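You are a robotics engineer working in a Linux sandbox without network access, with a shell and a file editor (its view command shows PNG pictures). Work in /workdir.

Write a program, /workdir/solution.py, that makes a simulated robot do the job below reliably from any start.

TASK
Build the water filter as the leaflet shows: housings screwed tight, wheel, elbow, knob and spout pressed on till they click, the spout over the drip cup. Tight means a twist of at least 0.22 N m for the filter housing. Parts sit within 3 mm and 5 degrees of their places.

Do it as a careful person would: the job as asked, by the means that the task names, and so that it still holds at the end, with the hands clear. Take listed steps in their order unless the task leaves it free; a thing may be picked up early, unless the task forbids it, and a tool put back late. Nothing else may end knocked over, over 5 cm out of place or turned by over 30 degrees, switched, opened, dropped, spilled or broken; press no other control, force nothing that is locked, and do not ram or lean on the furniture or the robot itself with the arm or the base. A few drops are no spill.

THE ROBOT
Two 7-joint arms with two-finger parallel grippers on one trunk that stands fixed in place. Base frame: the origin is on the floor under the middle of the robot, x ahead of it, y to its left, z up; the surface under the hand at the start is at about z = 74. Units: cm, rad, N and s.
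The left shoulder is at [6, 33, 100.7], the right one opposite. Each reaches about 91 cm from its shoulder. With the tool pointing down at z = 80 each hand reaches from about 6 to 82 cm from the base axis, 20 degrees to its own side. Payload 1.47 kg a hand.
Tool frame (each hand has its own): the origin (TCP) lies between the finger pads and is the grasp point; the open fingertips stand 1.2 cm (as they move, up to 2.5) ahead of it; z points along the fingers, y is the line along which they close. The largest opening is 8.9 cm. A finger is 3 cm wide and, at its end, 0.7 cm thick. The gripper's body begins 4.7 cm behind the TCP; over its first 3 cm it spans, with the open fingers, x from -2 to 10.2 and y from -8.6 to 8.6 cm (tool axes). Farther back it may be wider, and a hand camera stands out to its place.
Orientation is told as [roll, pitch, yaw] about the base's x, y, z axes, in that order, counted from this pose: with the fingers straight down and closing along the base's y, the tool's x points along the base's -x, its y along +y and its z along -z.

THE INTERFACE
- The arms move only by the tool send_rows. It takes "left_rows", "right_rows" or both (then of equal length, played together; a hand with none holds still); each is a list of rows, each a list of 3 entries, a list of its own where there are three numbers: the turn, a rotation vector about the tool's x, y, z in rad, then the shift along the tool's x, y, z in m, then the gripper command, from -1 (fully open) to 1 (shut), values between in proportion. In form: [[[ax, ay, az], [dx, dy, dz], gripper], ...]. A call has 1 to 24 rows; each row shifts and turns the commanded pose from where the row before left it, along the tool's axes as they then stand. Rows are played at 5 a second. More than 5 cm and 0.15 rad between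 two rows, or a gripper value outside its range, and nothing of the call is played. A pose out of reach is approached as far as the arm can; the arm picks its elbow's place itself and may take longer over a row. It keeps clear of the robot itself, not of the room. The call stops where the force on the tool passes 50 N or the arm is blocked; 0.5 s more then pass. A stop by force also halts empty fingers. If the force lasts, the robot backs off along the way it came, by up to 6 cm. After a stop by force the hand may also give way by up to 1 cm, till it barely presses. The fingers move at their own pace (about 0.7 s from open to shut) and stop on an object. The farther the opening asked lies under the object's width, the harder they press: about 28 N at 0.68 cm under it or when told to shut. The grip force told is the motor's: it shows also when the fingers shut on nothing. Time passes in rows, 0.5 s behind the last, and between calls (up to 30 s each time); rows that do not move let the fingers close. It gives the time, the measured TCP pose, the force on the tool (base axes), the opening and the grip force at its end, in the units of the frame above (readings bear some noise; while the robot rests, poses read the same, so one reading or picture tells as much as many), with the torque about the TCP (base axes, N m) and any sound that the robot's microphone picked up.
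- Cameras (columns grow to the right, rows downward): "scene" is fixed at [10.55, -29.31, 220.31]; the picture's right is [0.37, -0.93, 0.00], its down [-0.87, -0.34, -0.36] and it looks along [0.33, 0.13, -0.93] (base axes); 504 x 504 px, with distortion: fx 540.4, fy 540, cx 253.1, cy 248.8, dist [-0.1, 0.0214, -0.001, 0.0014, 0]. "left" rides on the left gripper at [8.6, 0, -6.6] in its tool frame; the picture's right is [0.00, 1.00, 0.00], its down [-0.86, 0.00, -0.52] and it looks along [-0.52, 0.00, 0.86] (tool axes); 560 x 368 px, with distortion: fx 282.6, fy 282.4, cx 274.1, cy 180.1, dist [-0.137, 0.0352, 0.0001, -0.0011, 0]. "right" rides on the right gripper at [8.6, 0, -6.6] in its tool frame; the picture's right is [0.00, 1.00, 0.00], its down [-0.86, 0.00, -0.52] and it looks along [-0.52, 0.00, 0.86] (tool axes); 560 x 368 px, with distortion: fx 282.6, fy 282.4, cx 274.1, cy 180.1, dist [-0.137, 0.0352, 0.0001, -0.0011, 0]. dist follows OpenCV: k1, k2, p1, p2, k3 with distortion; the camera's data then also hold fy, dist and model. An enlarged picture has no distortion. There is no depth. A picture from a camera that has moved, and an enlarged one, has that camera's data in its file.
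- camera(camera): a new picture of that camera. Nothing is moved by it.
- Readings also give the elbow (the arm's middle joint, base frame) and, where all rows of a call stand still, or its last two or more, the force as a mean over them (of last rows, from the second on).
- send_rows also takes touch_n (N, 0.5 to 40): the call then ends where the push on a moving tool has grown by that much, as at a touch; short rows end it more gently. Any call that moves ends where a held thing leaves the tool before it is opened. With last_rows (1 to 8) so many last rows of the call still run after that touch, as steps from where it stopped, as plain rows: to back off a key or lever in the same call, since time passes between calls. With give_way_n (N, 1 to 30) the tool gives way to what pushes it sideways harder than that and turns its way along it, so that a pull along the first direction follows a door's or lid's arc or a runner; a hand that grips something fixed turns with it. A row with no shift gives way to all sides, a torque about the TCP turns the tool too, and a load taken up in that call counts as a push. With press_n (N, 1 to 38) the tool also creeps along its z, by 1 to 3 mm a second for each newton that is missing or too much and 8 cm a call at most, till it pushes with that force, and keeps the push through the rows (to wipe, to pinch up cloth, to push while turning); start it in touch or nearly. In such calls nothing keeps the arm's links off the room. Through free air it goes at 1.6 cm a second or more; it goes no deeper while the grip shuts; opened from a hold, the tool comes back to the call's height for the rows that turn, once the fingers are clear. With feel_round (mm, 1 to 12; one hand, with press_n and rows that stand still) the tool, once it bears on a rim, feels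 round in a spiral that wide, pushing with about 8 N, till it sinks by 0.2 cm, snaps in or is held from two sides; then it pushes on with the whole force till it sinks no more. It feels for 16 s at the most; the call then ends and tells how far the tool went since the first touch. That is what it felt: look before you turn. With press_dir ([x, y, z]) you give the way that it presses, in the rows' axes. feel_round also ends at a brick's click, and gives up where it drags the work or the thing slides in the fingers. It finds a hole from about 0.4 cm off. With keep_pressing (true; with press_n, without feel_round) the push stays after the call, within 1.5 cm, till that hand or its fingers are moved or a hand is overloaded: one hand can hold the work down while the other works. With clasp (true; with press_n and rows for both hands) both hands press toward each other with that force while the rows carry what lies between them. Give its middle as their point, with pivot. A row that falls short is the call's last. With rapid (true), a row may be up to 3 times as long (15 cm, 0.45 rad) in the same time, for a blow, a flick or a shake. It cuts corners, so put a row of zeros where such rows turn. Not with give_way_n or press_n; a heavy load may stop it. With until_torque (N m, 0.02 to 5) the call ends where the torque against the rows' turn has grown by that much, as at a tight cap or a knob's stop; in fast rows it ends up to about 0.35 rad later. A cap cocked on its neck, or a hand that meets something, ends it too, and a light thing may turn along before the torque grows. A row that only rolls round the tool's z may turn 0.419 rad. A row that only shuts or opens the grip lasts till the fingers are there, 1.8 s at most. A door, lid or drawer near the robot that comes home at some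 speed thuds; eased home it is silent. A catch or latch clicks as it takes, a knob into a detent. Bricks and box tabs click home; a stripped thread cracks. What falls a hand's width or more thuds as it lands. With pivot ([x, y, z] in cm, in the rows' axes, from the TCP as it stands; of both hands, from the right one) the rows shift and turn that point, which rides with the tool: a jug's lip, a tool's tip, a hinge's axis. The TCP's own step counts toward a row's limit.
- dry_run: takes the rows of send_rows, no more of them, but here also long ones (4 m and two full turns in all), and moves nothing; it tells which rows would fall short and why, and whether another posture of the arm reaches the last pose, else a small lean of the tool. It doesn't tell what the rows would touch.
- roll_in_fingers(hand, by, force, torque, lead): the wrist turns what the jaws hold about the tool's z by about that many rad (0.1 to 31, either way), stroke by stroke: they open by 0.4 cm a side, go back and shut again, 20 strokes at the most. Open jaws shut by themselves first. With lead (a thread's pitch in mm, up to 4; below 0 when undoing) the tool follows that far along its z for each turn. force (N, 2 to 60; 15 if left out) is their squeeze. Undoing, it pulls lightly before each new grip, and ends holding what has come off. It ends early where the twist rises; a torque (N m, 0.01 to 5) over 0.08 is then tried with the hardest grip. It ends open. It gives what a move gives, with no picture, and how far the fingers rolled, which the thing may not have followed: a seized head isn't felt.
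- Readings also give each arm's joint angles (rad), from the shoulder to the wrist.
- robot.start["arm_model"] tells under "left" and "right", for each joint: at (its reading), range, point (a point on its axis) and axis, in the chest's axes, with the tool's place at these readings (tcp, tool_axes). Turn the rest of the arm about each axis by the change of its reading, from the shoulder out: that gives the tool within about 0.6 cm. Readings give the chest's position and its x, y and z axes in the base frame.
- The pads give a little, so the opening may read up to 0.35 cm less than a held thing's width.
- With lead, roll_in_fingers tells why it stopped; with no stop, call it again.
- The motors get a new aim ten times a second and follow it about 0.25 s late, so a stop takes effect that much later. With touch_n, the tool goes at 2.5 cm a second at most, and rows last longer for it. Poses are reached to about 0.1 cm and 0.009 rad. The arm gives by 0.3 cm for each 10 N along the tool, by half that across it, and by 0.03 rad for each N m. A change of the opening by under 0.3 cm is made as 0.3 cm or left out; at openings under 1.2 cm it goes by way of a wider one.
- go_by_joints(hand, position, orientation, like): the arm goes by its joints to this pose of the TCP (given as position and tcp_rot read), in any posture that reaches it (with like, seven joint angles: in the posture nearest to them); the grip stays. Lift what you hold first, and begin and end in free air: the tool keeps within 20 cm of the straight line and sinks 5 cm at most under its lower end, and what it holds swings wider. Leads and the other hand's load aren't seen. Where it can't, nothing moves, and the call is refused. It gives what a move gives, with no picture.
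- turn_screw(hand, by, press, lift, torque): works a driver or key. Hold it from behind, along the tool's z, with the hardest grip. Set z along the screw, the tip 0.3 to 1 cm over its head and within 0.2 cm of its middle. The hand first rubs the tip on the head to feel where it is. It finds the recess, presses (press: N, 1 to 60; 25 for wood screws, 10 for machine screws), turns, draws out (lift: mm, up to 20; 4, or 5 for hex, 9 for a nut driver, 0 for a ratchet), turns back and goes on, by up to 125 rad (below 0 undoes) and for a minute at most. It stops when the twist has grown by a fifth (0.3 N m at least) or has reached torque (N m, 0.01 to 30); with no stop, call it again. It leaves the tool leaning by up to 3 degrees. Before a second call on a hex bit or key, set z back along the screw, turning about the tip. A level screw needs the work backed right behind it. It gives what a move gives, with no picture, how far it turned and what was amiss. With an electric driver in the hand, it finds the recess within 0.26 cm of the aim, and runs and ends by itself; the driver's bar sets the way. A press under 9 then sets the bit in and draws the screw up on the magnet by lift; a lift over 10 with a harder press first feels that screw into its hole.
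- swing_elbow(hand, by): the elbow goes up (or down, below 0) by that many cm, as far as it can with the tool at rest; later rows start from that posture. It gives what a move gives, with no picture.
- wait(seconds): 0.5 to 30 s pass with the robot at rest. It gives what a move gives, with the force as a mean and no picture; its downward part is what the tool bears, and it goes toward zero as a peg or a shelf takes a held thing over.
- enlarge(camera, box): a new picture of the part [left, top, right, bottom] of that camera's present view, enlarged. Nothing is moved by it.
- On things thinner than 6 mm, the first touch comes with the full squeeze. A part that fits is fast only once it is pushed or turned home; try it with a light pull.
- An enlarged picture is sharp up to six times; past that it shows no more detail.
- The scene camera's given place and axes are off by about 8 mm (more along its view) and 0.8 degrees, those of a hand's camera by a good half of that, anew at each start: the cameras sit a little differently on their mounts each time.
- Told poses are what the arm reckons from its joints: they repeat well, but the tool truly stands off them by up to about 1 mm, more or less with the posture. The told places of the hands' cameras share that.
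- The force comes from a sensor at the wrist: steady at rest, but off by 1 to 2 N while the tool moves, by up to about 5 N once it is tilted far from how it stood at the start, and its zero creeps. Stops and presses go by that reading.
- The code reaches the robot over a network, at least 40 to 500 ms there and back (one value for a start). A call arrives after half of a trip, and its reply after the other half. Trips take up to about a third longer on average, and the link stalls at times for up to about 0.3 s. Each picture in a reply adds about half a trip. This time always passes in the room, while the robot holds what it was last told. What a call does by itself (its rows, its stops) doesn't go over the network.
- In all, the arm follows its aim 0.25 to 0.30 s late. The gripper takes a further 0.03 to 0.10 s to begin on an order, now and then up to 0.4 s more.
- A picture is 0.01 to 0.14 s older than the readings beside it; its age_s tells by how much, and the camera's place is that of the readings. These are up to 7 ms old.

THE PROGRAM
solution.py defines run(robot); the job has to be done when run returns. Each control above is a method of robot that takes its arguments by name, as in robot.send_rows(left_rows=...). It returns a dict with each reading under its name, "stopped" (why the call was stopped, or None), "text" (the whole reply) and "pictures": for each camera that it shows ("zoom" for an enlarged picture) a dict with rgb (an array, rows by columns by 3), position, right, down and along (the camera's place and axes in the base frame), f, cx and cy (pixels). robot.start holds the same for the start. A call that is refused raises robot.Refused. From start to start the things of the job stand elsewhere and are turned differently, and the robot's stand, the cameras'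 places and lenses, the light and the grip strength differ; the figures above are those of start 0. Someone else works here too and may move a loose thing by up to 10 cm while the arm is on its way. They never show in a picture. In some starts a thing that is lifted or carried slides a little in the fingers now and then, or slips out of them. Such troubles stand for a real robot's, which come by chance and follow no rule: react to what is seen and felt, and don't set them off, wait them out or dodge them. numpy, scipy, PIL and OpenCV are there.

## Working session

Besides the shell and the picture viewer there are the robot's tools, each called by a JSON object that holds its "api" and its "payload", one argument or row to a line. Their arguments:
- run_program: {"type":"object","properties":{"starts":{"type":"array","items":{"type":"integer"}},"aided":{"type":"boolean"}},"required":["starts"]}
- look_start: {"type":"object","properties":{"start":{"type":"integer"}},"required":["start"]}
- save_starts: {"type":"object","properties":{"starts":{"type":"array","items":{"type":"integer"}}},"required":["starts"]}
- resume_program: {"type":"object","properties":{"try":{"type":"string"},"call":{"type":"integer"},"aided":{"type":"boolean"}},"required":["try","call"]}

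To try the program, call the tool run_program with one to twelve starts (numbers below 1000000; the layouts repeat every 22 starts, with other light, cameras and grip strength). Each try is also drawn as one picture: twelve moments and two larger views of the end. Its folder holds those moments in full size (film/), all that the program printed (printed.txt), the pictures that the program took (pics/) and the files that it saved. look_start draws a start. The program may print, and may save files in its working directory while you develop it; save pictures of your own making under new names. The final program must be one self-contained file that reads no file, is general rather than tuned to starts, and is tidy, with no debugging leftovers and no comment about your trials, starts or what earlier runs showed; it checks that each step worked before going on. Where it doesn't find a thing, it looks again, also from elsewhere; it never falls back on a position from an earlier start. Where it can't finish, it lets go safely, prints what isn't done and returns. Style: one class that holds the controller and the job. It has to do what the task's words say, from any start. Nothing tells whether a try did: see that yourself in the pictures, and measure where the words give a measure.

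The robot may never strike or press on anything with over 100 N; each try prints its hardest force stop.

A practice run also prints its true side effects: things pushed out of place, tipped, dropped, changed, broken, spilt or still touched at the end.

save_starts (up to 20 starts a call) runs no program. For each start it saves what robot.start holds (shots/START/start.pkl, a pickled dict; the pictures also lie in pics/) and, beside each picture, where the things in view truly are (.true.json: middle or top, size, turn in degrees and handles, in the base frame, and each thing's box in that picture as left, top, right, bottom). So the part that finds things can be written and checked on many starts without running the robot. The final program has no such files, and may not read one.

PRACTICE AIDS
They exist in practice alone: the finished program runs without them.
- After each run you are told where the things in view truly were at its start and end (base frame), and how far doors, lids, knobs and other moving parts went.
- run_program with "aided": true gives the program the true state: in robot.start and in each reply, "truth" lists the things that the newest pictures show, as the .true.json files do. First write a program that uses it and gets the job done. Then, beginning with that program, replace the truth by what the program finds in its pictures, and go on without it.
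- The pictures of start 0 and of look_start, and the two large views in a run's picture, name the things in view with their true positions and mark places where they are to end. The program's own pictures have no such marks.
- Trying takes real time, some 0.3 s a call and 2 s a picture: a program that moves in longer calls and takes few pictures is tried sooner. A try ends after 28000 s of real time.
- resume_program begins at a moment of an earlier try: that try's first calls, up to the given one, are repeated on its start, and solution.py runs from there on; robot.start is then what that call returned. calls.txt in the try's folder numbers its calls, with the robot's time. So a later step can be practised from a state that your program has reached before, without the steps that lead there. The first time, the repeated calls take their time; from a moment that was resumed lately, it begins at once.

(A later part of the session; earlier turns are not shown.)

```bash
cd /workdir; for f in runs/03[2-5]_start*/out.txt; do grep -A6 REFUSED $f | grep -e "by rows" -e " send " | awk -v f=${f:5:11} '/by rows.*\] \[/{a=$0;n=0;next} /send/{if(!n&&a)h=$3;n++;next} /by rows/{if(a)print f,h,a," ->",$0;a=""}' ; done | sed 's/by rows//g;s/  */ /g;s/\[ /[/g' | cut -c1-200
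```

```text
032_start30 l [0.65 0.95 0.04 1.09 0.55 0.96 -1.44] [0.51 0.96 0. 1.25 1.6 1.28 0.7 ] [57.16 -20.56 90.51] [0.99 -1.29 -2.84] -> [0.37 0.98 0.24 1.25 1.44 1.17 0.7 ]
032_start30 r [-0.18 0.81 0.58 0.64 -0.42 1.76 -2.72] [0.76 1.09 -0. 1.2 -1.06 2.16 2.52] [54. -17. 88.41] [-2.13 1.46 -0.55] -> [1.02 1.13 -0.42 1.24 -0.79 1.97 2.4 ]
032_start30 r [-0.13 -0.14 -0.01 2.54 -0.26 0.92 -0.74] [1.07 0.57 -0. 2.31 -1.08 1.85 2.46] [38. -22. 88.06] [1.91 1.1 -2.3 ] -> [0.83 0.58 0.24 2.3 -1.14 1.96 2.51]
032_start31 r [0.12 0.75 0.09 0.67 -0.06 1.72 -2.44] [0.7 0.63 0.04 1.49 -0.83 1.73 -0.05] [54.7 -14.61 92.8 ] [0.86 -0.7 -2.51] -> [0.96 0.65 -0.32 1.51 -0.67 1.63 -0.14]
032_start32 l [0.48 0.87 0.02 1.12 0.24 0.67 -0.48] [0.41 1.09 0. 0.99 1.22 1.45 0.56] [59. -14. 87.33] [0.9 -0.95 -3.05] -> [0.24 1.11 0.34 1.01 0.93 1.32 0.61]
032_start33 r [-0.13 0.71 0. 1.15 -0.27 1.26 -1.62] [0.65 0.64 0. 1.7 -0.52 2.27 2.45] [37. -24. 94.93] [1.5 1.24 2.55] -> [1.16 0.76 -0.62 1.72 -0.38 2.14 2.16]
032_start35 r [0.13 0.22 -0.03 2.13 0.01 0.78 2.46] [0.23 0.93 0. 1.35 1.16 1.77 -2.41] [52. 2. 88.25] [0.31 1.39 -0.59] -> [-0.33 0.87 0.72 1.6 0.37 1.28 -0.79]
032_start35 l [0.13 0.35 0.02 1.94 -0.01 0.85 -1.41] [0.55 1.14 -0. 1. -1.06 2.06 1.93] [61.12 25.1 88.32] [-1.28 1.17 -2.74] -> [0.94 1.28 -0.8 1.06 -0.46 1.78 1.7 ]
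033_start26 r [0.01 0.01 -0.04 2.4 -0.41 1.15 2.57] [0.21 0.54 -0.01 1.39 0.57 1.16 -1.6 ] [66.76 -9.7 96.74] [0. 0.53 -1.56] -> [-0.26 0.62 0.66 1.42 0.15 1.06 -1.38]
033_start38 l [0.12 0.63 -0.03 0.94 -0.07 1.33 1.87] [0.47 0.62 -0. 1.35 -1.11 1.21 0.62] [73.97 18.97 101.12] [-0.99 0.31 2.67] -> [0.52 0.61 -0.08 1.35 -1.06 1.18 0.61]
033_start38 r [0.33 0.55 -0.53 1.59 0.23 0.82 -2.87] [0.23 1.06 0. 0.54 0.06 1.81 0.24] [67.41 -17.02 91.81] [0. -0.27 3.14] -> [0.36 1.15 -0.62 0.42 0.59 1.91 0.13]
033_start39 r [-0.07 0.43 -0.04 1.83 0.2 1.1 0.57] [0.04 0.49 -0.01 1.45 1.34 1.45 -1.91] [66.2 -7.86 110.1 ] [-0.01 1.31 -1.58] -> [-0.47 0.59 0.72 1.47 1.01 1.21 -1.83]
034_start22 l [0.1 1.11 -0.02 0.77 -0.13 0.48 0.2 ] [0.28 1.09 0.01 0.61 0.77 1.6 -1.77] [66.48 -2.53 94.61] [-0. 0.79 1.12] -> [0.05 1.16 0.77 0.63 0.09 1.5 -1.59]
034_start22 r [0.9 0.87 -0.02 1.39 -1.54 0.68 2.04] [0.65 0.77 -0. 0.97 -0.53 1.45 -1.45] [65.96 -2.56 97.94] [-0.01 -0.52 -0.97] -> [0.46 0.79 0.36 0.97 -0.77 1.52 -1.35]
034_start22 l [0.1 0.52 -0.08 1.32 0.78 0.86 1.96] [0.55 0.98 0. 0.78 0.75 1. -1.24] [67.44 -18.47 97.92] [0.01 0.79 1.65] -> [0.32 1.02 0.55 0.83 0.22 0.9 -1.07]
034_start28 l [0.64 1.05 -0.09 0.36 -0.18 1.75 -1.49] [0.24 0.51 -0.02 1.3 0.27 1.28 1.73] [66.2 13.15 99.53] [0. -0.26 -1.57] -> [0.63 0.58 -0.59 1.27 0.58 1.37 1.57]
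034_start39 l [0.23 0.73 0.62 1.1 -0.51 1.2 -2.66] [0.29 0.33 -0.02 1.57 0.28 1.19 1.74] [60.93 12.41 99.51] [-0. -0.26 -1.57] -> [0.34 0.33 -0.09 1.57 0.3 1.19 1.73]
034_start39 r [-0.05 0.52 -0.03 1.53 0.59 1.14 1.51] [-0.23 0.33 -0. 2.04 1.78 1.37 -2.39] [65.6 -24.15 102.06] [-0.67 1.57 -2.76] -> [-0.6 0.36 0.42 2.03 1.7 1.25 -2.4 ]
034_start40 r [0.97 0.86 -0.02 1.4 -1.45 0.8 2.06] [0.66 0.8 -0. 0.92 -0.52 1.51 -1.38] [65.34 -2.34 98. ] [0. -0.52 -1.05] -> [0.49 0.83 0.35 0.89 -0.76 1.58 -1.3 ]
034_start41 l [0.59 0.97 0.11 0.53 -0.34 1.68 -1.44] [0.22 0.29 -0.04 1.41 0.27 1.4 1.71] [60.93 16.34 106.84] [-0. -0.26 -1.57] -> [0.42 0.3 -0.28 1.4 0.34 1.42 1.68]
035_start26 r [0.04 -0.1 -0.06 2.33 -0.39 1.32 2.52] [0.21 0.6 0. 1.47 0.61 1.05 -1.67] [66.8 -9.67 90.77] [-0. 0.53 -1.56] -> [-0.17 0.65 0.52 1.5 0.26 0.95 -1.48]
035_start26 r [0.08 0.96 -0.05 0.47 -0.43 1.44 1.68] [0.33 0.62 0. 1.31 0.56 1.1 -1.48] [66.7 -1.94 95.61] [0. 0.52 -1.56] -> [-0.27 0.84 0.94 1.32 -0.18 1.03 -1.09]
035_start29 l [0.05 1.01 0. 0.76 -0.01 1.36 0.06] [0.53 0.7 -0. 0.78 -0.01 1.37 2.08] [66.82 -2.8 109.46] [0.26 -0.14 -1.61] -> [0.61 0.71 -0.19 0.75 0.14 1.4 2.03]
035_start29 l [-0.03 1. 0.02 0.45 0.42 1.08 0.52] [0.45 0.87 0. 0.98 -0.7 1.17 1.39] [77.02 12.68 94.64] [-0.09 0.66 -2.47] -> [0.72 0.92 -0.52 1.02 -0.25 1.06 1.22]
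035_start29 l [0.93 0.92 -0.01 1.04 -0.34 1.59 2.46] [0.54 0.6 0. 1.69 0.39 1.25 -2.54] [44.66 0.19 80.64] [-0. 0.52 0.26] -> [0.48 0.83 0.43 1.31 -0.31 1.48 0.47]
035_start30 l [-0.13 1.02 0.02 0.89 0.52 1.31 -1.81] [0.22 0.8 0.02 0.92 0.76 2.17 0.92] [50.23 5.24 103.71] [0.01 -1.05 -2.66] -> [0.26 0.81 -0.07 0.9 0.81 2.2 0.9 ]
035_start30 l [-0.04 0.5 -0.05 1.71 0.03 0.94 1.1 ] [0.04 0.86 0.01 1.2 1.31 2. -2.11] [58.16 5.66 102.78] [-0.44 1.57 0.59] -> [-0.52 1.15 1.09 1.26 0.56 1.56 -1.85]
035_start30 r [0.8 1.03 -0.33 0.86 -0.38 1.76 2.28] [1.2 0.94 -0.05 0.91 -1.32 2.2 1.92] [47.89 5.83 108.87] [1.57 1.57 -2.64] -> [1.51 1.72 -2.06 0.96 0.48 1.83 1.28]
035_start30 l [0.75 0.8 0.07 1.13 -0.28 1.04 -2.21] [0.34 0.9 0. 1.05 0.24 1.32 1.03] [65.97 6. 84.51] [0. -0.26 -2.38] -> [0.55 0.94 -0.38 1.03 0.54 1.39 0.9 ]
035_start31 l [-0.04 0.64 0.01 0.43 -0.01 1.48 -0.39] [0.4 0.58 -0. 1.16 -0.98 1.35 1.04] [74.09 24.43 109.6 ] [-0.68 0.75 -2.99] -> [0.66 0.61 -0.42 1.19 -0.75 1.24 0.96]
035_start31 r [0.24 0.11 0.03 2.31 0.34 0.82 1.09] [0.15 0.53 -0.01 1.59 1.44 1.29 -2.08] [65.69 -3.05 102.08] [0. 1.31 -1.61] -> [-0.17 0.57 0.41 1.6 1.27 1.14 -2.06]
035_start31 r [0.19 0.83 -0.03 0.64 0.04 1.38 2.53] [0.5 0.77 -0. 0.95 -0.01 1.41 -1.03] [64.96 -1.3 95.71] [0. -0. -1.62] -> [0.23 0.84 0.55 0.93 -0.4 1.47 -0.87]
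035_start32 l [0.42 -0.05 0.05 2.51 -0.42 0.66 -1.51] [1.4 0.34 -0. 1.76 -1.03 1.68 2.5 ] [35.13 -8.43 102.28] [0.61 1.09 -1.92] -> [1.16 0.35 0.29 1.76 -1.1 1.75 2.53]
035_start33 l [0.1 0.53 0.02 1.41 1.04 0.33 1.78] [0.55 0.42 0. 1.66 0.95 0.76 -1.53] [58.49 -10.14 97.86] [-0. 0.79 1.68] -> [-0.07 0.53 0.77 1.71 0.47 0.57 -1.27]
035_start33 r [-0.14 0.39 -0.02 1.98 0.23 0.55 2.55] [0.71 0.57 0. 0.98 -0.25 1.67 -1.24] [55.44 1.51 106.36] [0.01 -0.26 -1.21] -> [0.32 0.66 0.74 0.96 -0.66 1.77 -1.06]
035_start33 l [0.81 0.61 -0.01 1.71 0. -0.11 0.02] [0.73 0.79 -0. 2.04 0.05 -1.26 -0.02] [56.79 -10.77 94.83] [-0.55 1.57 1.91] -> [0.76 0.79 -0.04 2.04 0.05 -1.26 0.01]
035_start33 r [-0.14 0.62 -0.01 0.56 -0.05 1.1 0.14] [0.99 0.93 -0.61 0.92 0.33 1.61 2.51] [55.63 5.01 90.55] [-0. 0.26 1.15] -> [0.8 0.87 -0.2 0.92 0.04 1.59 2.63]
035_start33 r [-0.13 0.72 0. 1.18 -0.28 1.22 -1.61] [0.6 0.58 0. 0.85 0.12 1.65 0.48] [55.89 4.61 110.74] [-0.14 -0. -3.01] -> [0.57 0.58 0.05 0.84 0.09 1.65 0.49]
```

```bash
cd /workdir; sed -n 351,384p src/c_vision.py; sed -n 38,62p src/c_vision.py; grep -h "TAKE elbow" runs/035_start*/out.txt | cut -c1-90
```

```text
def searched(views, kind, frame, shifts, turns):
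    """The pose, among these small changes of it, at which the thing's edges are best borne out; and how well."""
    pivot = carry(frame, kind.middle)
    scores, count = np.zeros((len(turns), len(shifts))) - 0.3 * np.linalg.norm(shifts, axis=1), 20
    for view in views:
        points, pixels, normals = visible_edges(view, kind.shape, frame, kind.shape.half.max() ** 0.5 / 4)
        if len(points) > 8:
            moves = pixels_of(view, points.mean(0) + shifts) - pixels_of(view, points.mean(0))
            count += len(points)
            for index, twist in enumerate(turns):
                turned = pixels_of(view, carry(nudged(np.eye(4), np.r_[0, 0, 0, twist], pivot), points))
                scores[index] += edge_agreement(view, turned[:, None] + moves, normals).sum(0)
    index, shift = np.unravel_index(scores.argmax(), scores.shape)
    return nudged(frame, np.r_[shifts[shift], turns[index]], pivot), scores.max() / count


def grid_of(reach, step, first=X, second=Y):
    steps = np.arange(-round(reach / step), round(reach / step) + 1) * step
    return np.array([a * first + b * second for a in steps for b in steps if np.hypot(a, b) < reach + step / 2])


def settled(views, kind, frames, reach):
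    """The pose, near one of these, at which a thing rests in the views; and how well they bear it out."""
    views, shifts = best_views(views, frames[0], kind), grid_of(reach, 0.25)
    step = min(0.8 / np.ptp(kind.shape.skin[:200], axis=0).max(), 0.14)
    rough = [searched(views, kind, frame, shifts, np.outer([0] if is_round(kind, frame) else range(-2, 3), Z * step))
             for frame in frames]
    fits = []
    for frame, _ in sorted(rough, key=lambda pair: -pair[1])[:2]:
        freedoms = freedoms_of([0.3 * X, 0.3 * Y], [] if is_round(kind, frame) else [Z * step])
        frame = fit_edges(views, kind.shape, frame, freedoms, 0.25, kind.shape.half.max() ** 0.5 / 6)[0]
        fits.append((frame, agreement(views, kind, frame)))
    return max(fits, key=lambda pair: pair[1] + 0.03 * (is_upright(pair[0]) and pair[0][2, 3] > TABLE + 0.5))

def clear_of(view, placed):
    """The view's mask of clear pixels, less those that the placed shapes cover."""
    covered = np.zeros_like(view.clear)
    for shape, frame in placed:
        for solid in shape.solids:
            outline = pixels_of(view, carry(frame, skin(shape_of([solid]), solid.half.max() / 2)))
            outline = outline[np.abs(outline).max(1) < 2000].round().astype(np.int32)
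            if len(outline):
                cv2.fillConvexPoly(covered, cv2.convexHull(outline), 1)
    return view.clear & cv2.erode(1 - covered, np.ones((7, 7)), borderValue=0)


def colours_at(view, pixels):
    """How like each of the colours the picture is at the pixels, from 0 to 255."""
    red, green, blue = np.moveaxis(sample(view.rgb, pixels).astype(np.int32) >> 2, -1, 0)
    return view.lens.likeness.take(red << 12 | green << 6 | blue, axis=0)


def camera_in(view):
    """Where the camera truly was, by what is known of its lens's place on the hand."""
    return view.told @ twisted(view.lens.error)


def pixels_of(view, points, camera=None):
    """Where points show in a view; those that it cannot show are put far outside it."""
    TAKE elbow right cost 9.0 lean 0 w 3.3 [ 78.22 -36.16  74.89]
    TAKE elbow right cost 10.4 lean 15 w 3.3 [46.36 -0.63 74.89]
    TAKE elbow left cost 2.5 lean 15 w 3.3 [66.54 -0.63 88.24]
    TAKE elbow right cost 10.2 lean 30 w 4.5 [ 63.91 -48.27  74.89]
    TAKE elbow left cost 9.0 lean 0 w 3.3 [43.77  7.15 74.89]
    TAKE elbow right cost 2.2 lean 15 w 3.3 [50.2  -3.53 88.02]
    TAKE elbow right cost 11.2 lean 45 w 3.3 [ 81.55 -32.09  74.89]
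    TAKE elbow left cost 2.2 lean 15 w 3.3 [66.18 -2.31 88.18]
    TAKE elbow right cost 9.4 lean 0 w 3.3 [ 78.19 -21.41  74.89]
    TAKE elbow left cost 9.0 lean 0 w 3.3 [44.3  -5.04 74.89]
    TAKE elbow left cost 2.2 lean 15 w 3.3 [49.35  4.82 87.93]
    TAKE elbow right cost 10.4 lean 15 w 3.3 [ 44.74 -13.99  74.89]
    TAKE elbow left cost 2.2 lean 15 w 3.3 [65.03 -1.34 88.12]
    TAKE elbow right cost 9.0 lean 0 w 3.3 [ 45.19 -28.81  74.89]
    TAKE elbow left cost 7.9 lean 75 w 1.8 [52.35 -2.02 88.14]
    TAKE elbow left cost 9.0 lean 0 w 3.3 [ 45.83 -14.21  74.89]
    TAKE elbow right cost 2.2 lean 15 w 3.3 [ 58.51 -11.21  88.22]
```

```bash
cd /workdir && wc -l src/*.py dev/dbg.py && cat src/h_job.py
```

```text
   244 src/a_geometry.py
   215 src/b_parts.py
   587 src/c_vision.py
   327 src/d_planning.py
   157 src/e_robot.py
   247 src/f_finding.py
   176 src/g_handling.py
   284 src/h_job.py
    97 dev/dbg.py
  2334 total

    # ------------------------------------------------------------ the job

    def move_to_seat(self, thing, seat, relief):
        """The best move of a thing to its seat, or else to its perch; or None.

        A thing that has a perch goes straight to its seat only if it stands and can be held firmly.
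        """
        perches = [perch for perch in self.perches if perch.kind is thing.kind]
        ways = [(perch, None) for perch in perches]
        if thing.frame[2, 2] > 0.9 or not perches:
            ways.insert(0, (seat, [grasp for grasp in thing.kind.grasps if grasp.is_firm]))
        for place, choice in ways:
            goals = shifted(goals_at(self.base, place), 0.25 * Z)
            move = best_move(self.arms, thing, relief, goals, relief, place.depth + 2.5, choice)
            if move:
                return SimpleNamespace(**{**vars(move), "cost": move.cost + 6 * (place is not seat)}, seat=place)
        return None

    def add_perch(self, perch, leeway):
        """Finds the turns in which a part can stand loosely in a socket, to be gripped anew from above."""
        home = last_seat(perch.kind)
        relief, frames, skin_of = self.relief_before(home, []), perch.frame @ turns_of(24), perch.kind.shape.skin
        moves = [self.move_to_seat(thing_at(perch.kind, self.base.frame @ frame), home, relief) for frame in frames]
        costs = np.array([move.cost if move else BLOCKED for move in moves])
        costs += crowding(relief, spread(self.base.frame @ frames, skin_of[skin_of[:, 2] > 2.5]), (0, 0, BLOCKED, 0))
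        perch.frames = frames[costs < costs.min() + leeway]
        self.perches.append(perch)

    def relief_before(self, seat, things):
        """The relief with these things, and the filter as it will stand when the seat's turn comes."""
        before = SEATS[:[other is seat for other in SEATS].index(True)]
        return relief_of(self.ground, [thing_at(built(before), self.base.frame), *things])

    def shift_aside(self, thing, seat):
        """Moves a thing to a free spot, best one from where a hand can take it to its seat. Tells if it could."""
        relief, later = self.relief(thing), self.relief_before(seat, self.others(thing, self.base))
        if best_move(self.arms, thing, relief) is None:
            return False
        options = []
        for rest in thing.kind.rests + thing.kind.tumbles:
            for rank, goals in enumerate(free_places(later, thing.kind, rest, 6)):
                if options and min(cost for cost, _, _ in options) < 4 + 0.5 * rank:
                    break
                for some in [goals] if is_round(thing.kind, rest) else [goals[first::6] for first in range(min(len(goals), 6))]:
                    move = best_move(self.arms, thing, relief, shifted(some, 0.25 * Z), relief, 3)
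                    if move:
                        onward = self.move_to_seat(thing_at(thing.kind, shifted(move.goal, -0.25 * Z)), seat, later)
                        options.append((move.cost + 0.5 * rank + (onward.cost if onward else 40 - 8 * rest[2, 2]), move, some))
        if not options:
            return False
        cost, move, goals = min(options, key=lambda option: option[0])
        self.note("STAGE", thing.kind.name, round(cost, 1), move.goal[:3, 3])
        self.take(move)
        self.lift(HOVER)
        self.set_down(goals if is_round(thing.kind, move.goal) else shifted(move.goal[None], -0.25 * Z))
        return True

    def swing_spout(self, spout, cost_of):
        """Turns the standing spout about its stem toward where it costs least; None there means no use. Tells if it could."""
        relief, options = self.relief(spout), []
        upright = [grasp for grasp in SPOUT.grasps if grasp.tool[2, 2] < -0.6 and abs(grasp.tool[0, 1]) > 0.9]
        moves = list(filter(None, (best_move(self.arms, spout, relief, choice=[grasp]) for grasp in upright)))
        for way in (1, -1):
            sweep = spout.frame @ turns_of(48)[way * np.arange(25)]
            reaches = [(move, reach_along(self.arms[move.hand], relief, move.joints, sweep @ move.grasp.tool, 2.4)) for move in moves]
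            for steps in range(2, 25):
                if crowding(relief, spread(sweep[:steps + 1], NECK), (1, 1, 0, 0)).any():
                    break
                cost = cost_of(thing_at(SPOUT, sweep[steps]))
                options += [(cost - 0.3 * min(steps, 9) + move.cost + (reach <= steps) * (10 + steps - reach),
                             move, sweep[:min(reach, steps + 1)]) for move, reach in reaches if reach > 2 and cost is not None]
        if options:
            cost, move, sweep = min(options, key=lambda option: option[0])
            self.note("PARK", round(cost, 1), len(sweep))
            self.turn_in_place(move, inverse(sweep[0]) @ sweep)
        return bool(options)

    def swing_spout_clear(self, spout, blocked, choice):
        """Turns the spout so that the blocked thing can be reached. Tells if it could."""
        home = last_seat(SPOUT)
        later = self.relief_before(home, self.others(self.base, *self.loose()))

        def cost_of(turned):
            pick = best_move(self.arms, blocked, relief_of(self.ground, [*self.others(spout, blocked), turned]), choice=choice)
            if pick is None:
                return None
            onward = self.move_to_seat(turned, home, later)
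            to_base = distance_to(BASE.shape, carry(inverse(self.base.frame) @ turned.frame, NECK) * (1, 1, 0)).min()
            return pick.cost + (onward.cost if onward else 30) + 0.5 * max(8 - to_base, 0)

        return self.swing_spout(spout, cost_of)

    def swing_spout_to_hand(self, spout, seat):
        """Turns the spout so that a hand can take it straight to its seat. Tells if it could."""
        relief = self.relief(spout)

        def cost_of(turned):
            onward = self.move_to_seat(turned, seat, relief)
            return onward.cost if onward and onward.seat is seat else None

        return spout.frame[2, 2] > 0.99 and self.swing_spout(spout, cost_of)

    def clear_way_to(self, blocked, choice=None):
        """Moves away a part that keeps the hands from the blocked one; the spout is turned in its stand. Tells if it could."""
        def distance(other):
            return distance_to(other.kind.shape, carry(inverse(other.frame), [middle_of(blocked)]))[0]

        near = sorted((other for other in self.loose() if other is not blocked and distance(other) < 30), key=distance)
        if best_move(self.arms, blocked, self.relief(blocked), choice=choice):
            return False
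        for count, other in enumerate(near):
            if best_move(self.arms, blocked, self.relief(blocked, *near[:count + 1]), choice=choice):
                if other.kind is SPOUT and other.frame[2, 2] > 0.9:
                    return self.swing_spout_clear(other, blocked, choice)
                return self.shift_aside(other, last_seat(other.kind)) or self.clear_way_to(other)
        return False

    def pluck_out(self, thing):
        """Takes a thing out of a tight spot by whatever grip there is room for. Tells if it could."""
        relief, choice = self.relief(thing), rough_grasps(thing)
        rest = pose(-Z * (thing.kind.shape.skin @ thing.frame[2, :3]).min(), thing.frame[:3, :3])
        goals = np.vstack(free_places(relief, thing.kind, rest, 3))
        move = best_move(self.arms, thing, relief, shifted(goals, 0.25 * Z), relief, 3, choice)
        if move is None:
            return self.clear_way_to(thing, choice)
        self.note("PLUCK", thing.kind.name, round(move.cost, 1))
        self.take(move)
        self.lift(HOVER)
        self.set_down(goals)
        self.things = self.others(thing)
        self.examine([thing])
        return True

    def bring_in_reach(self, thing, seat):
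        if not (self.clear_way_to(thing) or self.shift_aside(thing, seat) or self.pluck_out(thing)):
            raise Failure(f"no hand can get at the {thing.kind.name}", thing)

    def fetch_early(self):
        """Moves the parts out that the growing filter would shut in."""
        for thing in self.loose():
            seat = last_seat(thing.kind)
            fixed = self.others(self.base, *self.loose())
            now = best_move(self.arms, thing, relief_of(self.ground, [self.base, *fixed]))
            later = best_move(self.arms, thing, self.relief_before(seat, fixed))
            if now and (later is None or later.cost > now.cost + 4):
                self.bring_in_reach(thing, seat)
                return False
        return True

    def misfit(self, thing, seat):
        """How far a part shows from its seat, in units of what a picture can tell."""
        local, middle = inverse(self.base.frame @ seat.frame) @ thing.frame, thing.kind.middle
        shift, symmetry = np.linalg.norm(carry(local, middle) - middle), thing.kind.symmetry
        if thing.kind is RING:
            return shift / 0.45
        yaw = np.abs(np.angle(np.exp(1j * heading(local[:, 0]) * symmetry))) / symmetry
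        return max(shift / 0.55, angle_between(local[:3, 2], Z) / 0.14, yaw / 0.1 * (symmetry <= 2))

    def put_in(self, move):
        thing, seat = move.thing, move.seat
        self.take(move)
        self.fast = [other for other in self.fast if other is not seat]
        self.lift(HOVER)
        goal = self.insert(seat)
        if seat.clicks:
            self.press_home(seat)
        self.let_go()
        self.check_placed(thing, goal if thing.kind is HOUSING else shifted(goal, -Z * seat.drop))

    def fetch(self, candidates, seat):
        """Puts one of the candidates into the seat, or else makes that easier."""
        move = cheapest(self.move_to_seat(thing, seat, self.relief(thing)) for thing in candidates)
        if seat.kind is SPOUT and not (move and move.grasp.is_firm) and self.swing_spout_to_hand(candidates[0], seat):
            return
        if move:
            self.put_in(move)
        elif not self.clear_way_to(thing_at(seat.kind, shifted(goals_at(self.base, seat)[0], 0.25 * Z))):
            pick = cheapest(best_move(self.arms, thing, self.relief(thing)) for thing in candidates)
            self.bring_in_reach(pick.thing if pick else candidates[0], seat)

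    def advance(self):
        """Takes one step toward filling the first open seat; tells if it is filled."""
        seat = self.open_seats()[0]
        if not self.loose(seat.kind):
            raise Failure(f"no {seat.kind.name} is to be seen")
        thing = min(self.loose(seat.kind), key=lambda thing: self.misfit(thing, seat))
        misfit = self.misfit(thing, seat)
        if misfit < 1 and (among(seat, self.fast) or not seat.clicks and seat.kind is not HOUSING):
            self.things = self.others(thing)
            self.set_filled([*self.filled, seat])
            self.note("SEATED", seat.kind.name)
            return True
        offset = np.linalg.norm((middle_of(thing) - carry(self.base.frame, seat.frame[:3, 3]))[:2])
        hangs = seat.kind is RING and offset < 2 and 0.7 < abs(thing.frame[2, 2]) < 0.999
        if misfit < 2 and seat.kind is HOUSING:
            self.screw_tight(thing, seat)
        elif not (hangs and self.press_ring_down(thing, seat)):
            self.fetch([thing] if misfit < 6 else self.loose(seat.kind), seat)
        return False

    def put_away(self):
        """Puts the load down on a free spot, or else where it came from, or else where it is."""
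        load, hand = self.load, self.hand
        self.glide(hand, shifted(self.tool(hand), Z * 4), 1.5, touch_n=15)
        relief = self.relief()
        places = [goal for rest in load.kind.rests for goals in free_places(relief, load.kind, rest, 4) for goal in goals]
        for goals in filter(None, (places, [load.came_from])):
            with suppress(Failure):
                if self.load is not None and self.holding():
                    self.set_down(np.array(goals))
        if self.load is not None and self.holding():
            self.glide(hand, shifted(self.tool(hand), Z * (TABLE - self.tool(hand)[2, 3])), 0.5, touch_n=5)
            self.let_go()

    def free_hand(self):
        """Puts down what the working hand holds and takes it clear."""
        if self.load is not None and self.holding():
            self.put_away()
        if self.load is not None:
            self.set_opening(self.hand, max(self.gap(self.hand), self.load.grasp.width) + 0.8)
            self.things, self.load = self.others(self.load), None
        self.glide(self.hand, raised(self.tool(self.hand), HOVER), 1.5, touch_n=15)

    def inspect(self):
        """Looks the filter over from three sides."""
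        self.review(self.views_of(carry(self.base.frame, (0, -2, 8)), 32, 3))
        return True

    def persist(self, step):
        """Repeats a step till it tells that it is done, and sets right what went wrong on the way."""
        failure, point = None, None
        for _ in range(12):
            try:
                if point is not None:
                    self.free_hand()
                    self.look_again(point, failure.suspect)
                    point = None
                if step():
                    return
            except Failure as trouble:
                print(f"Trying again: {trouble}.")
                self.note("FAILURE", trouble)
                failure, point = trouble, self.tool(self.hand)[:3, 3]
        raise failure or Failure("a part cannot be brought to its place")

    def build(self):
        self.survey()
        self.add_perch(seat(ELBOW, STAGES[1], 14.15, 1.27), 2)
        self.add_perch(seat(SPOUT, OUTLET, 3.2, 1.6), 7)
        self.note("SURVEYED")
        self.persist(self.fetch_early)
        self.fill_seats()

    def fill_seats(self):
        for _ in range(2 * len(SEATS)):
            if self.open_seats():
                self.persist(self.advance)
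                if not self.open_seats():
                    self.persist(self.inspect)

    def withdraw(self):
        """Lets go of all and folds both arms back, as far as that can be."""
        with suppress(Failure):
            if self.load is not None:
                self.free_hand()
        for hand in sorted(HANDS, key=lambda hand: hand != self.hand):
            with suppress(Failure):
                self.follow(hand, parked(self.joints(hand)), None)

    def work(self):
        try:
            self.build()
        except Failure as failure:
            print(f"Giving up: {failure}.")
        self.withdraw()
        if self.open_seats():
            print("Not in place:", ", ".join(seat.kind.name for seat in self.open_seats()) + ".")
        else:
            print("The water filter is built.")


def run(robot):
    FilterBuilder(robot).work()
```

```bash
cd /workdir && cat src/g_handling.py
```

```text
    # ------------------------------------------------------------ handling

    def holding(self):
        """Whether the fingers still stand on the load."""
        return abs(self.gap(self.hand) - self.load.grasp.width) < 0.45

    def load_frame(self):
        return self.tool(self.hand) @ self.load.in_hand

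    def refit_load(self, view):
        """Fits the load's pose in the fingers to a new view."""
        load, (x, y, z) = self.load, view.tool[:3, :3].T
        self.among_others([view], load)
        fits = []
        for play, sunk in ((1, 0), (6, 0), (4, 0.6)):
            freedoms = freedoms_of([0.3 * x, 0.03 * y, 0.06 * play * Z], [0.015 * play * y, 0.01 * play * x, 0.01 * play * z])
            frame = fit_edges([view], load.kind.shape, shifted(load.frame, -sunk * Z), freedoms, 0.2 + 0.1 * play, 0.12)[0]
            fits.append((agreement([view], load.kind, frame) - 0.04 * (play > 1) - 0.05 * sunk, frame))
            self.note("load", (frame - load.frame)[:3, 3] @ view.tool[:3, :3], turn_vector(frame[:3, :3] @ load.frame[:3, :3].T) @ view.tool[:3, :3], round(fits[-1][0], 2))
        frame = max(fits, key=lambda fit: fit[0])[1]
        if not self.holding():
            raise Failure(f"the {load.kind.name} left the fingers")
        load.frame, load.in_hand = frame, inverse(view.tool) @ frame

    def roomy_opening(self, thing, tool, width, plays):
        """The widest of these openings for which the fingers have room beside a thing."""
        relief, openings = self.relief(thing), np.minimum(width + np.array(plays), WIDEST).round(1)
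        costs = [crowding(relief, carry(tool, hand_points(opening)), (BLOCKED, 1, 0, 0)) for opening in openings]
        costs = np.array(costs) - 0.5 * np.array(plays)
        return openings[costs.argmin() if costs.min() < BLOCKED / 2 else -1]

    def take(self, move):
        """Grips a thing where a last look from above it shows it to be."""
        thing, hand, grasp = move.thing, move.hand, move.grasp
        self.note("TAKE", thing.kind.name, hand, "cost", round(move.cost, 1), "lean", round(np.degrees(angle_between(move.frame[:3, :3] @ grasp.tool[:3, 2], -Z))), "w", grasp.width, thing.frame[:3, 3])
        thing.frame, tool = move.frame, move.frame @ grasp.tool
        self.set_opening(hand, self.roomy_opening(thing, tool, grasp.width, (2.4, 2.0, 1.6, 1.3, 1.0)))
        self.travel(hand, move.joints, raised(tool, HOVER))
        self.expect(thing, self.picture(hand))
        self.glide(hand, raised(thing.frame @ grasp.tool, 3.5), touch_n=12)
        if self.state["stopped"] or self.glide(hand, thing.frame @ grasp.tool, 0.6, touch_n=6):
            shun(thing.kind, grasp)
            raise Failure(f"the fingers met something on their way to the {thing.kind.name}", thing)
        self.set_opening(hand, 0)
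        self.load, thing.hand, thing.grasp, thing.came_from = thing, hand, grasp, thing.frame
        thing.in_hand = inverse(self.tool(hand)) @ thing.frame
        thing.in_hand[1, 3] = inverse(grasp.tool)[1, 3]
        if grasp.is_rough:
            grasp.width = max(self.gap(hand), 0.9)
        if not self.holding():
            shun(thing.kind, grasp)
            raise Failure(f"the fingers did not close on the {thing.kind.name}")

    def lift(self, rise):
        if self.glide(self.hand, shifted(self.tool(self.hand), Z * rise), 1.5, touch_n=15) or not self.holding():
            raise Failure(f"the {self.load.kind.name} did not come up")

    def bring_over(self, goals, rise):
        """Carries the load to above the handiest of the goals, which it returns."""
        load = self.load
        grasp = SimpleNamespace(tool=inverse(load.in_hand), width=load.grasp.width)
        costs, ends, joints = reach_for(self.arms[load.hand], self.relief(), shifted(goals, 0.25 * Z), [grasp], (0, 0.7), rise)
        if costs[0] >= BLOCKED:
            raise Failure(f"the {load.kind.name} cannot be brought to its place")
        self.travel(load.hand, joints[0])
        return goals[ends[0]]

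    def move_load(self, frame, step=2.5, **options):
        return self.glide(self.hand, frame @ inverse(self.load.in_hand), step, **options)

    def lower(self, goal, beyond, force=5):
        """Lowers the load to the goal and on, till it touches; tells how far above the goal it is then."""
        self.move_load(shifted(goal, -Z * beyond), 0.2, touch_n=force)
        if not self.holding():
            raise Failure(f"the {self.load.kind.name} left the fingers")
        self.note("height", (self.load_frame() - goal)[:3, 3])
        return (self.load_frame() - goal)[2, 3]

    def let_go(self):
        load, tool = self.load, self.tool(self.hand)
        load.frame, self.load = self.load_frame(), None
        plays = (0.5,) if load.kind is RING else (2.4, 1.6, 1.0, 0.7)
        self.set_opening(self.hand, self.roomy_opening(load, tool, load.grasp.width, plays))
        backed = [] if lifts_off(load, tool, self.openings[self.hand]) else [tool @ pose(-5 * Z)]
        for stop in (*backed, raised([tool, *backed][-1], HOVER)):
            if self.glide(self.hand, stop, 1.5, touch_n=6):
                raise Failure(f"the fingers caught on the {load.kind.name}", load)

    def set_down(self, goals):
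        """Puts the load down on the table, at one of the goals."""
        load = self.load
        goal = self.bring_over(goals, 3)
        self.refit_load(self.picture(self.hand))
        if self.move_load(shifted(goal, 0.8 * Z), touch_n=8) or self.lower(goal, 0.8) > 0.6:
            raise Failure(f"something is in the way of the {load.kind.name}")
        self.let_go()
        load.frame, load.flat, load.score = goal, True, SURE
        self.expect(load, self.picture(self.hand))

    def turn_in_place(self, move, turns):
        """Grips a thing and takes it through these turns about its own axis."""
        self.take(move)
        tools = move.thing.frame @ turns @ inverse(move.thing.in_hand)
        if self.pass_through(self.hand, tools, touch_n=12):
            raise Failure(f"the {move.thing.kind.name} does not turn")
        self.let_go()
        self.expect(move.thing, self.picture(self.hand))

    def insert(self, seat):
        """Lowers the load into its seat, aiming by what the hand's camera shows of both."""
        goal = self.bring_over(goals_at(self.base, seat), seat.depth + 2.5)
        on_base = inverse(self.base.frame) @ goal
        for spiral in (3, 4, 5, 5):
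            for _ in range(2):
                view = self.picture(self.hand)
                self.expect(self.base, view, reach=0.3)
                self.refit_load(view)
                goal = self.base.frame @ on_base
                self.note("off", (goal - self.load.frame)[:3, 3])
                self.move_load(shifted(goal, Z * (seat.depth + 0.4)), 1.0, touch_n=8)
            height = self.lower(goal, 0.0 if seat.kind is RING else 0.6)
            if height > 0.3 + 0.2 * seat.clicks and seat.kind is not RING:
                down = -Z @ self.tool(self.hand)[:3, :3]
                self.send(self.hand, [STILL] * 3, press_n=8, feel_round=spiral, press_dir=down.tolist())
                height = (self.load_frame() - goal)[2, 3]
                self.note("height", height)
            if height < 0.5 + 0.2 * seat.clicks + 0.6 * (seat.kind is RING):
                return goal
            self.lift(seat.depth + 1.5 - height)
        raise Failure(f"the {seat.kind.name} does not go into its place")

    def press_ring_down(self, ring, seat):
        """Wipes a ring off the collar that it hangs on, with the shut fingertips, and presses it down. Tells if it could."""
        frame, uphill = self.base.frame @ seat.frame, unit(Z - ring.frame[:3, 2] * ring.frame[2, 2])
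        out, top = unit(uphill * (1, 1, 0)), middle_of(ring) + 2.65 * uphill + 0.3 * Z
        move = best_move(self.arms, thing_at(STRIP, pose(top, axes_along(Z, out))), self.relief(ring))
        if move is None:
            return False
        hand, tool, seen_at = move.hand, move.frame @ move.grasp.tool, middle_of(ring)
        self.set_opening(hand, 4)
        self.travel(hand, move.joints)
        self.expect(ring, self.picture(hand))
        tool, stroke = shifted(tool, middle_of(ring) - seen_at), (frame[:3, 3] - middle_of(ring)) * (1, 1, 0) + 0.7 * out
        self.set_opening(hand, 0)
        self.glide(hand, shifted(tool, 1.5 * Z), touch_n=8)
        self.glide(hand, shifted(tool, -1.2 * Z), 0.15, touch_n=2)
        self.glide(hand, shifted(self.tool(hand), stroke), 0.25, press_n=3, press_dir=(-Z @ tool[:3, :3]).tolist())
        self.glide(hand, shifted(self.tool(hand), -1.6 * Z), 0.2, touch_n=5)
        self.note("height of ring", (self.tool(hand) - tool)[:3, 3])
        self.glide(hand, shifted(self.tool(hand), HOVER * Z), touch_n=8)
        self.set_opening(hand, 5)
        self.check_placed(ring, frame)
        return True

    def press_home(self, seat):
        """Pushes the load on, harder and harder, till it clicks."""
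        down = (-Z @ self.tool(self.hand)[:3, :3]).tolist()
        for force in (16, 22, 28, 36):
            if not among(seat, self.fast):
                self.send(self.hand, [STILL] * 5, press_n=force, press_dir=down)
        if not among(seat, self.fast):
            raise Failure(f"the {seat.kind.name} did not click")

    def screw_tight(self, housing, seat):
        move = best_move(self.arms, housing, self.relief(housing), choice=straight_grasps(HOUSING))
        if move is None:
            raise Failure("the housing cannot be gripped from above")
        self.take(move)
        for _ in range(3):
            if self.call("roll_in_fingers", hand=self.hand, by=31, torque=TIGHT, lead=1.8):
                break
        if "torque asked" in (self.state["stopped"] or ""):
            self.fast.append(seat)
        self.let_go()
        self.check_placed(housing, self.base.frame @ seat.frame)
```

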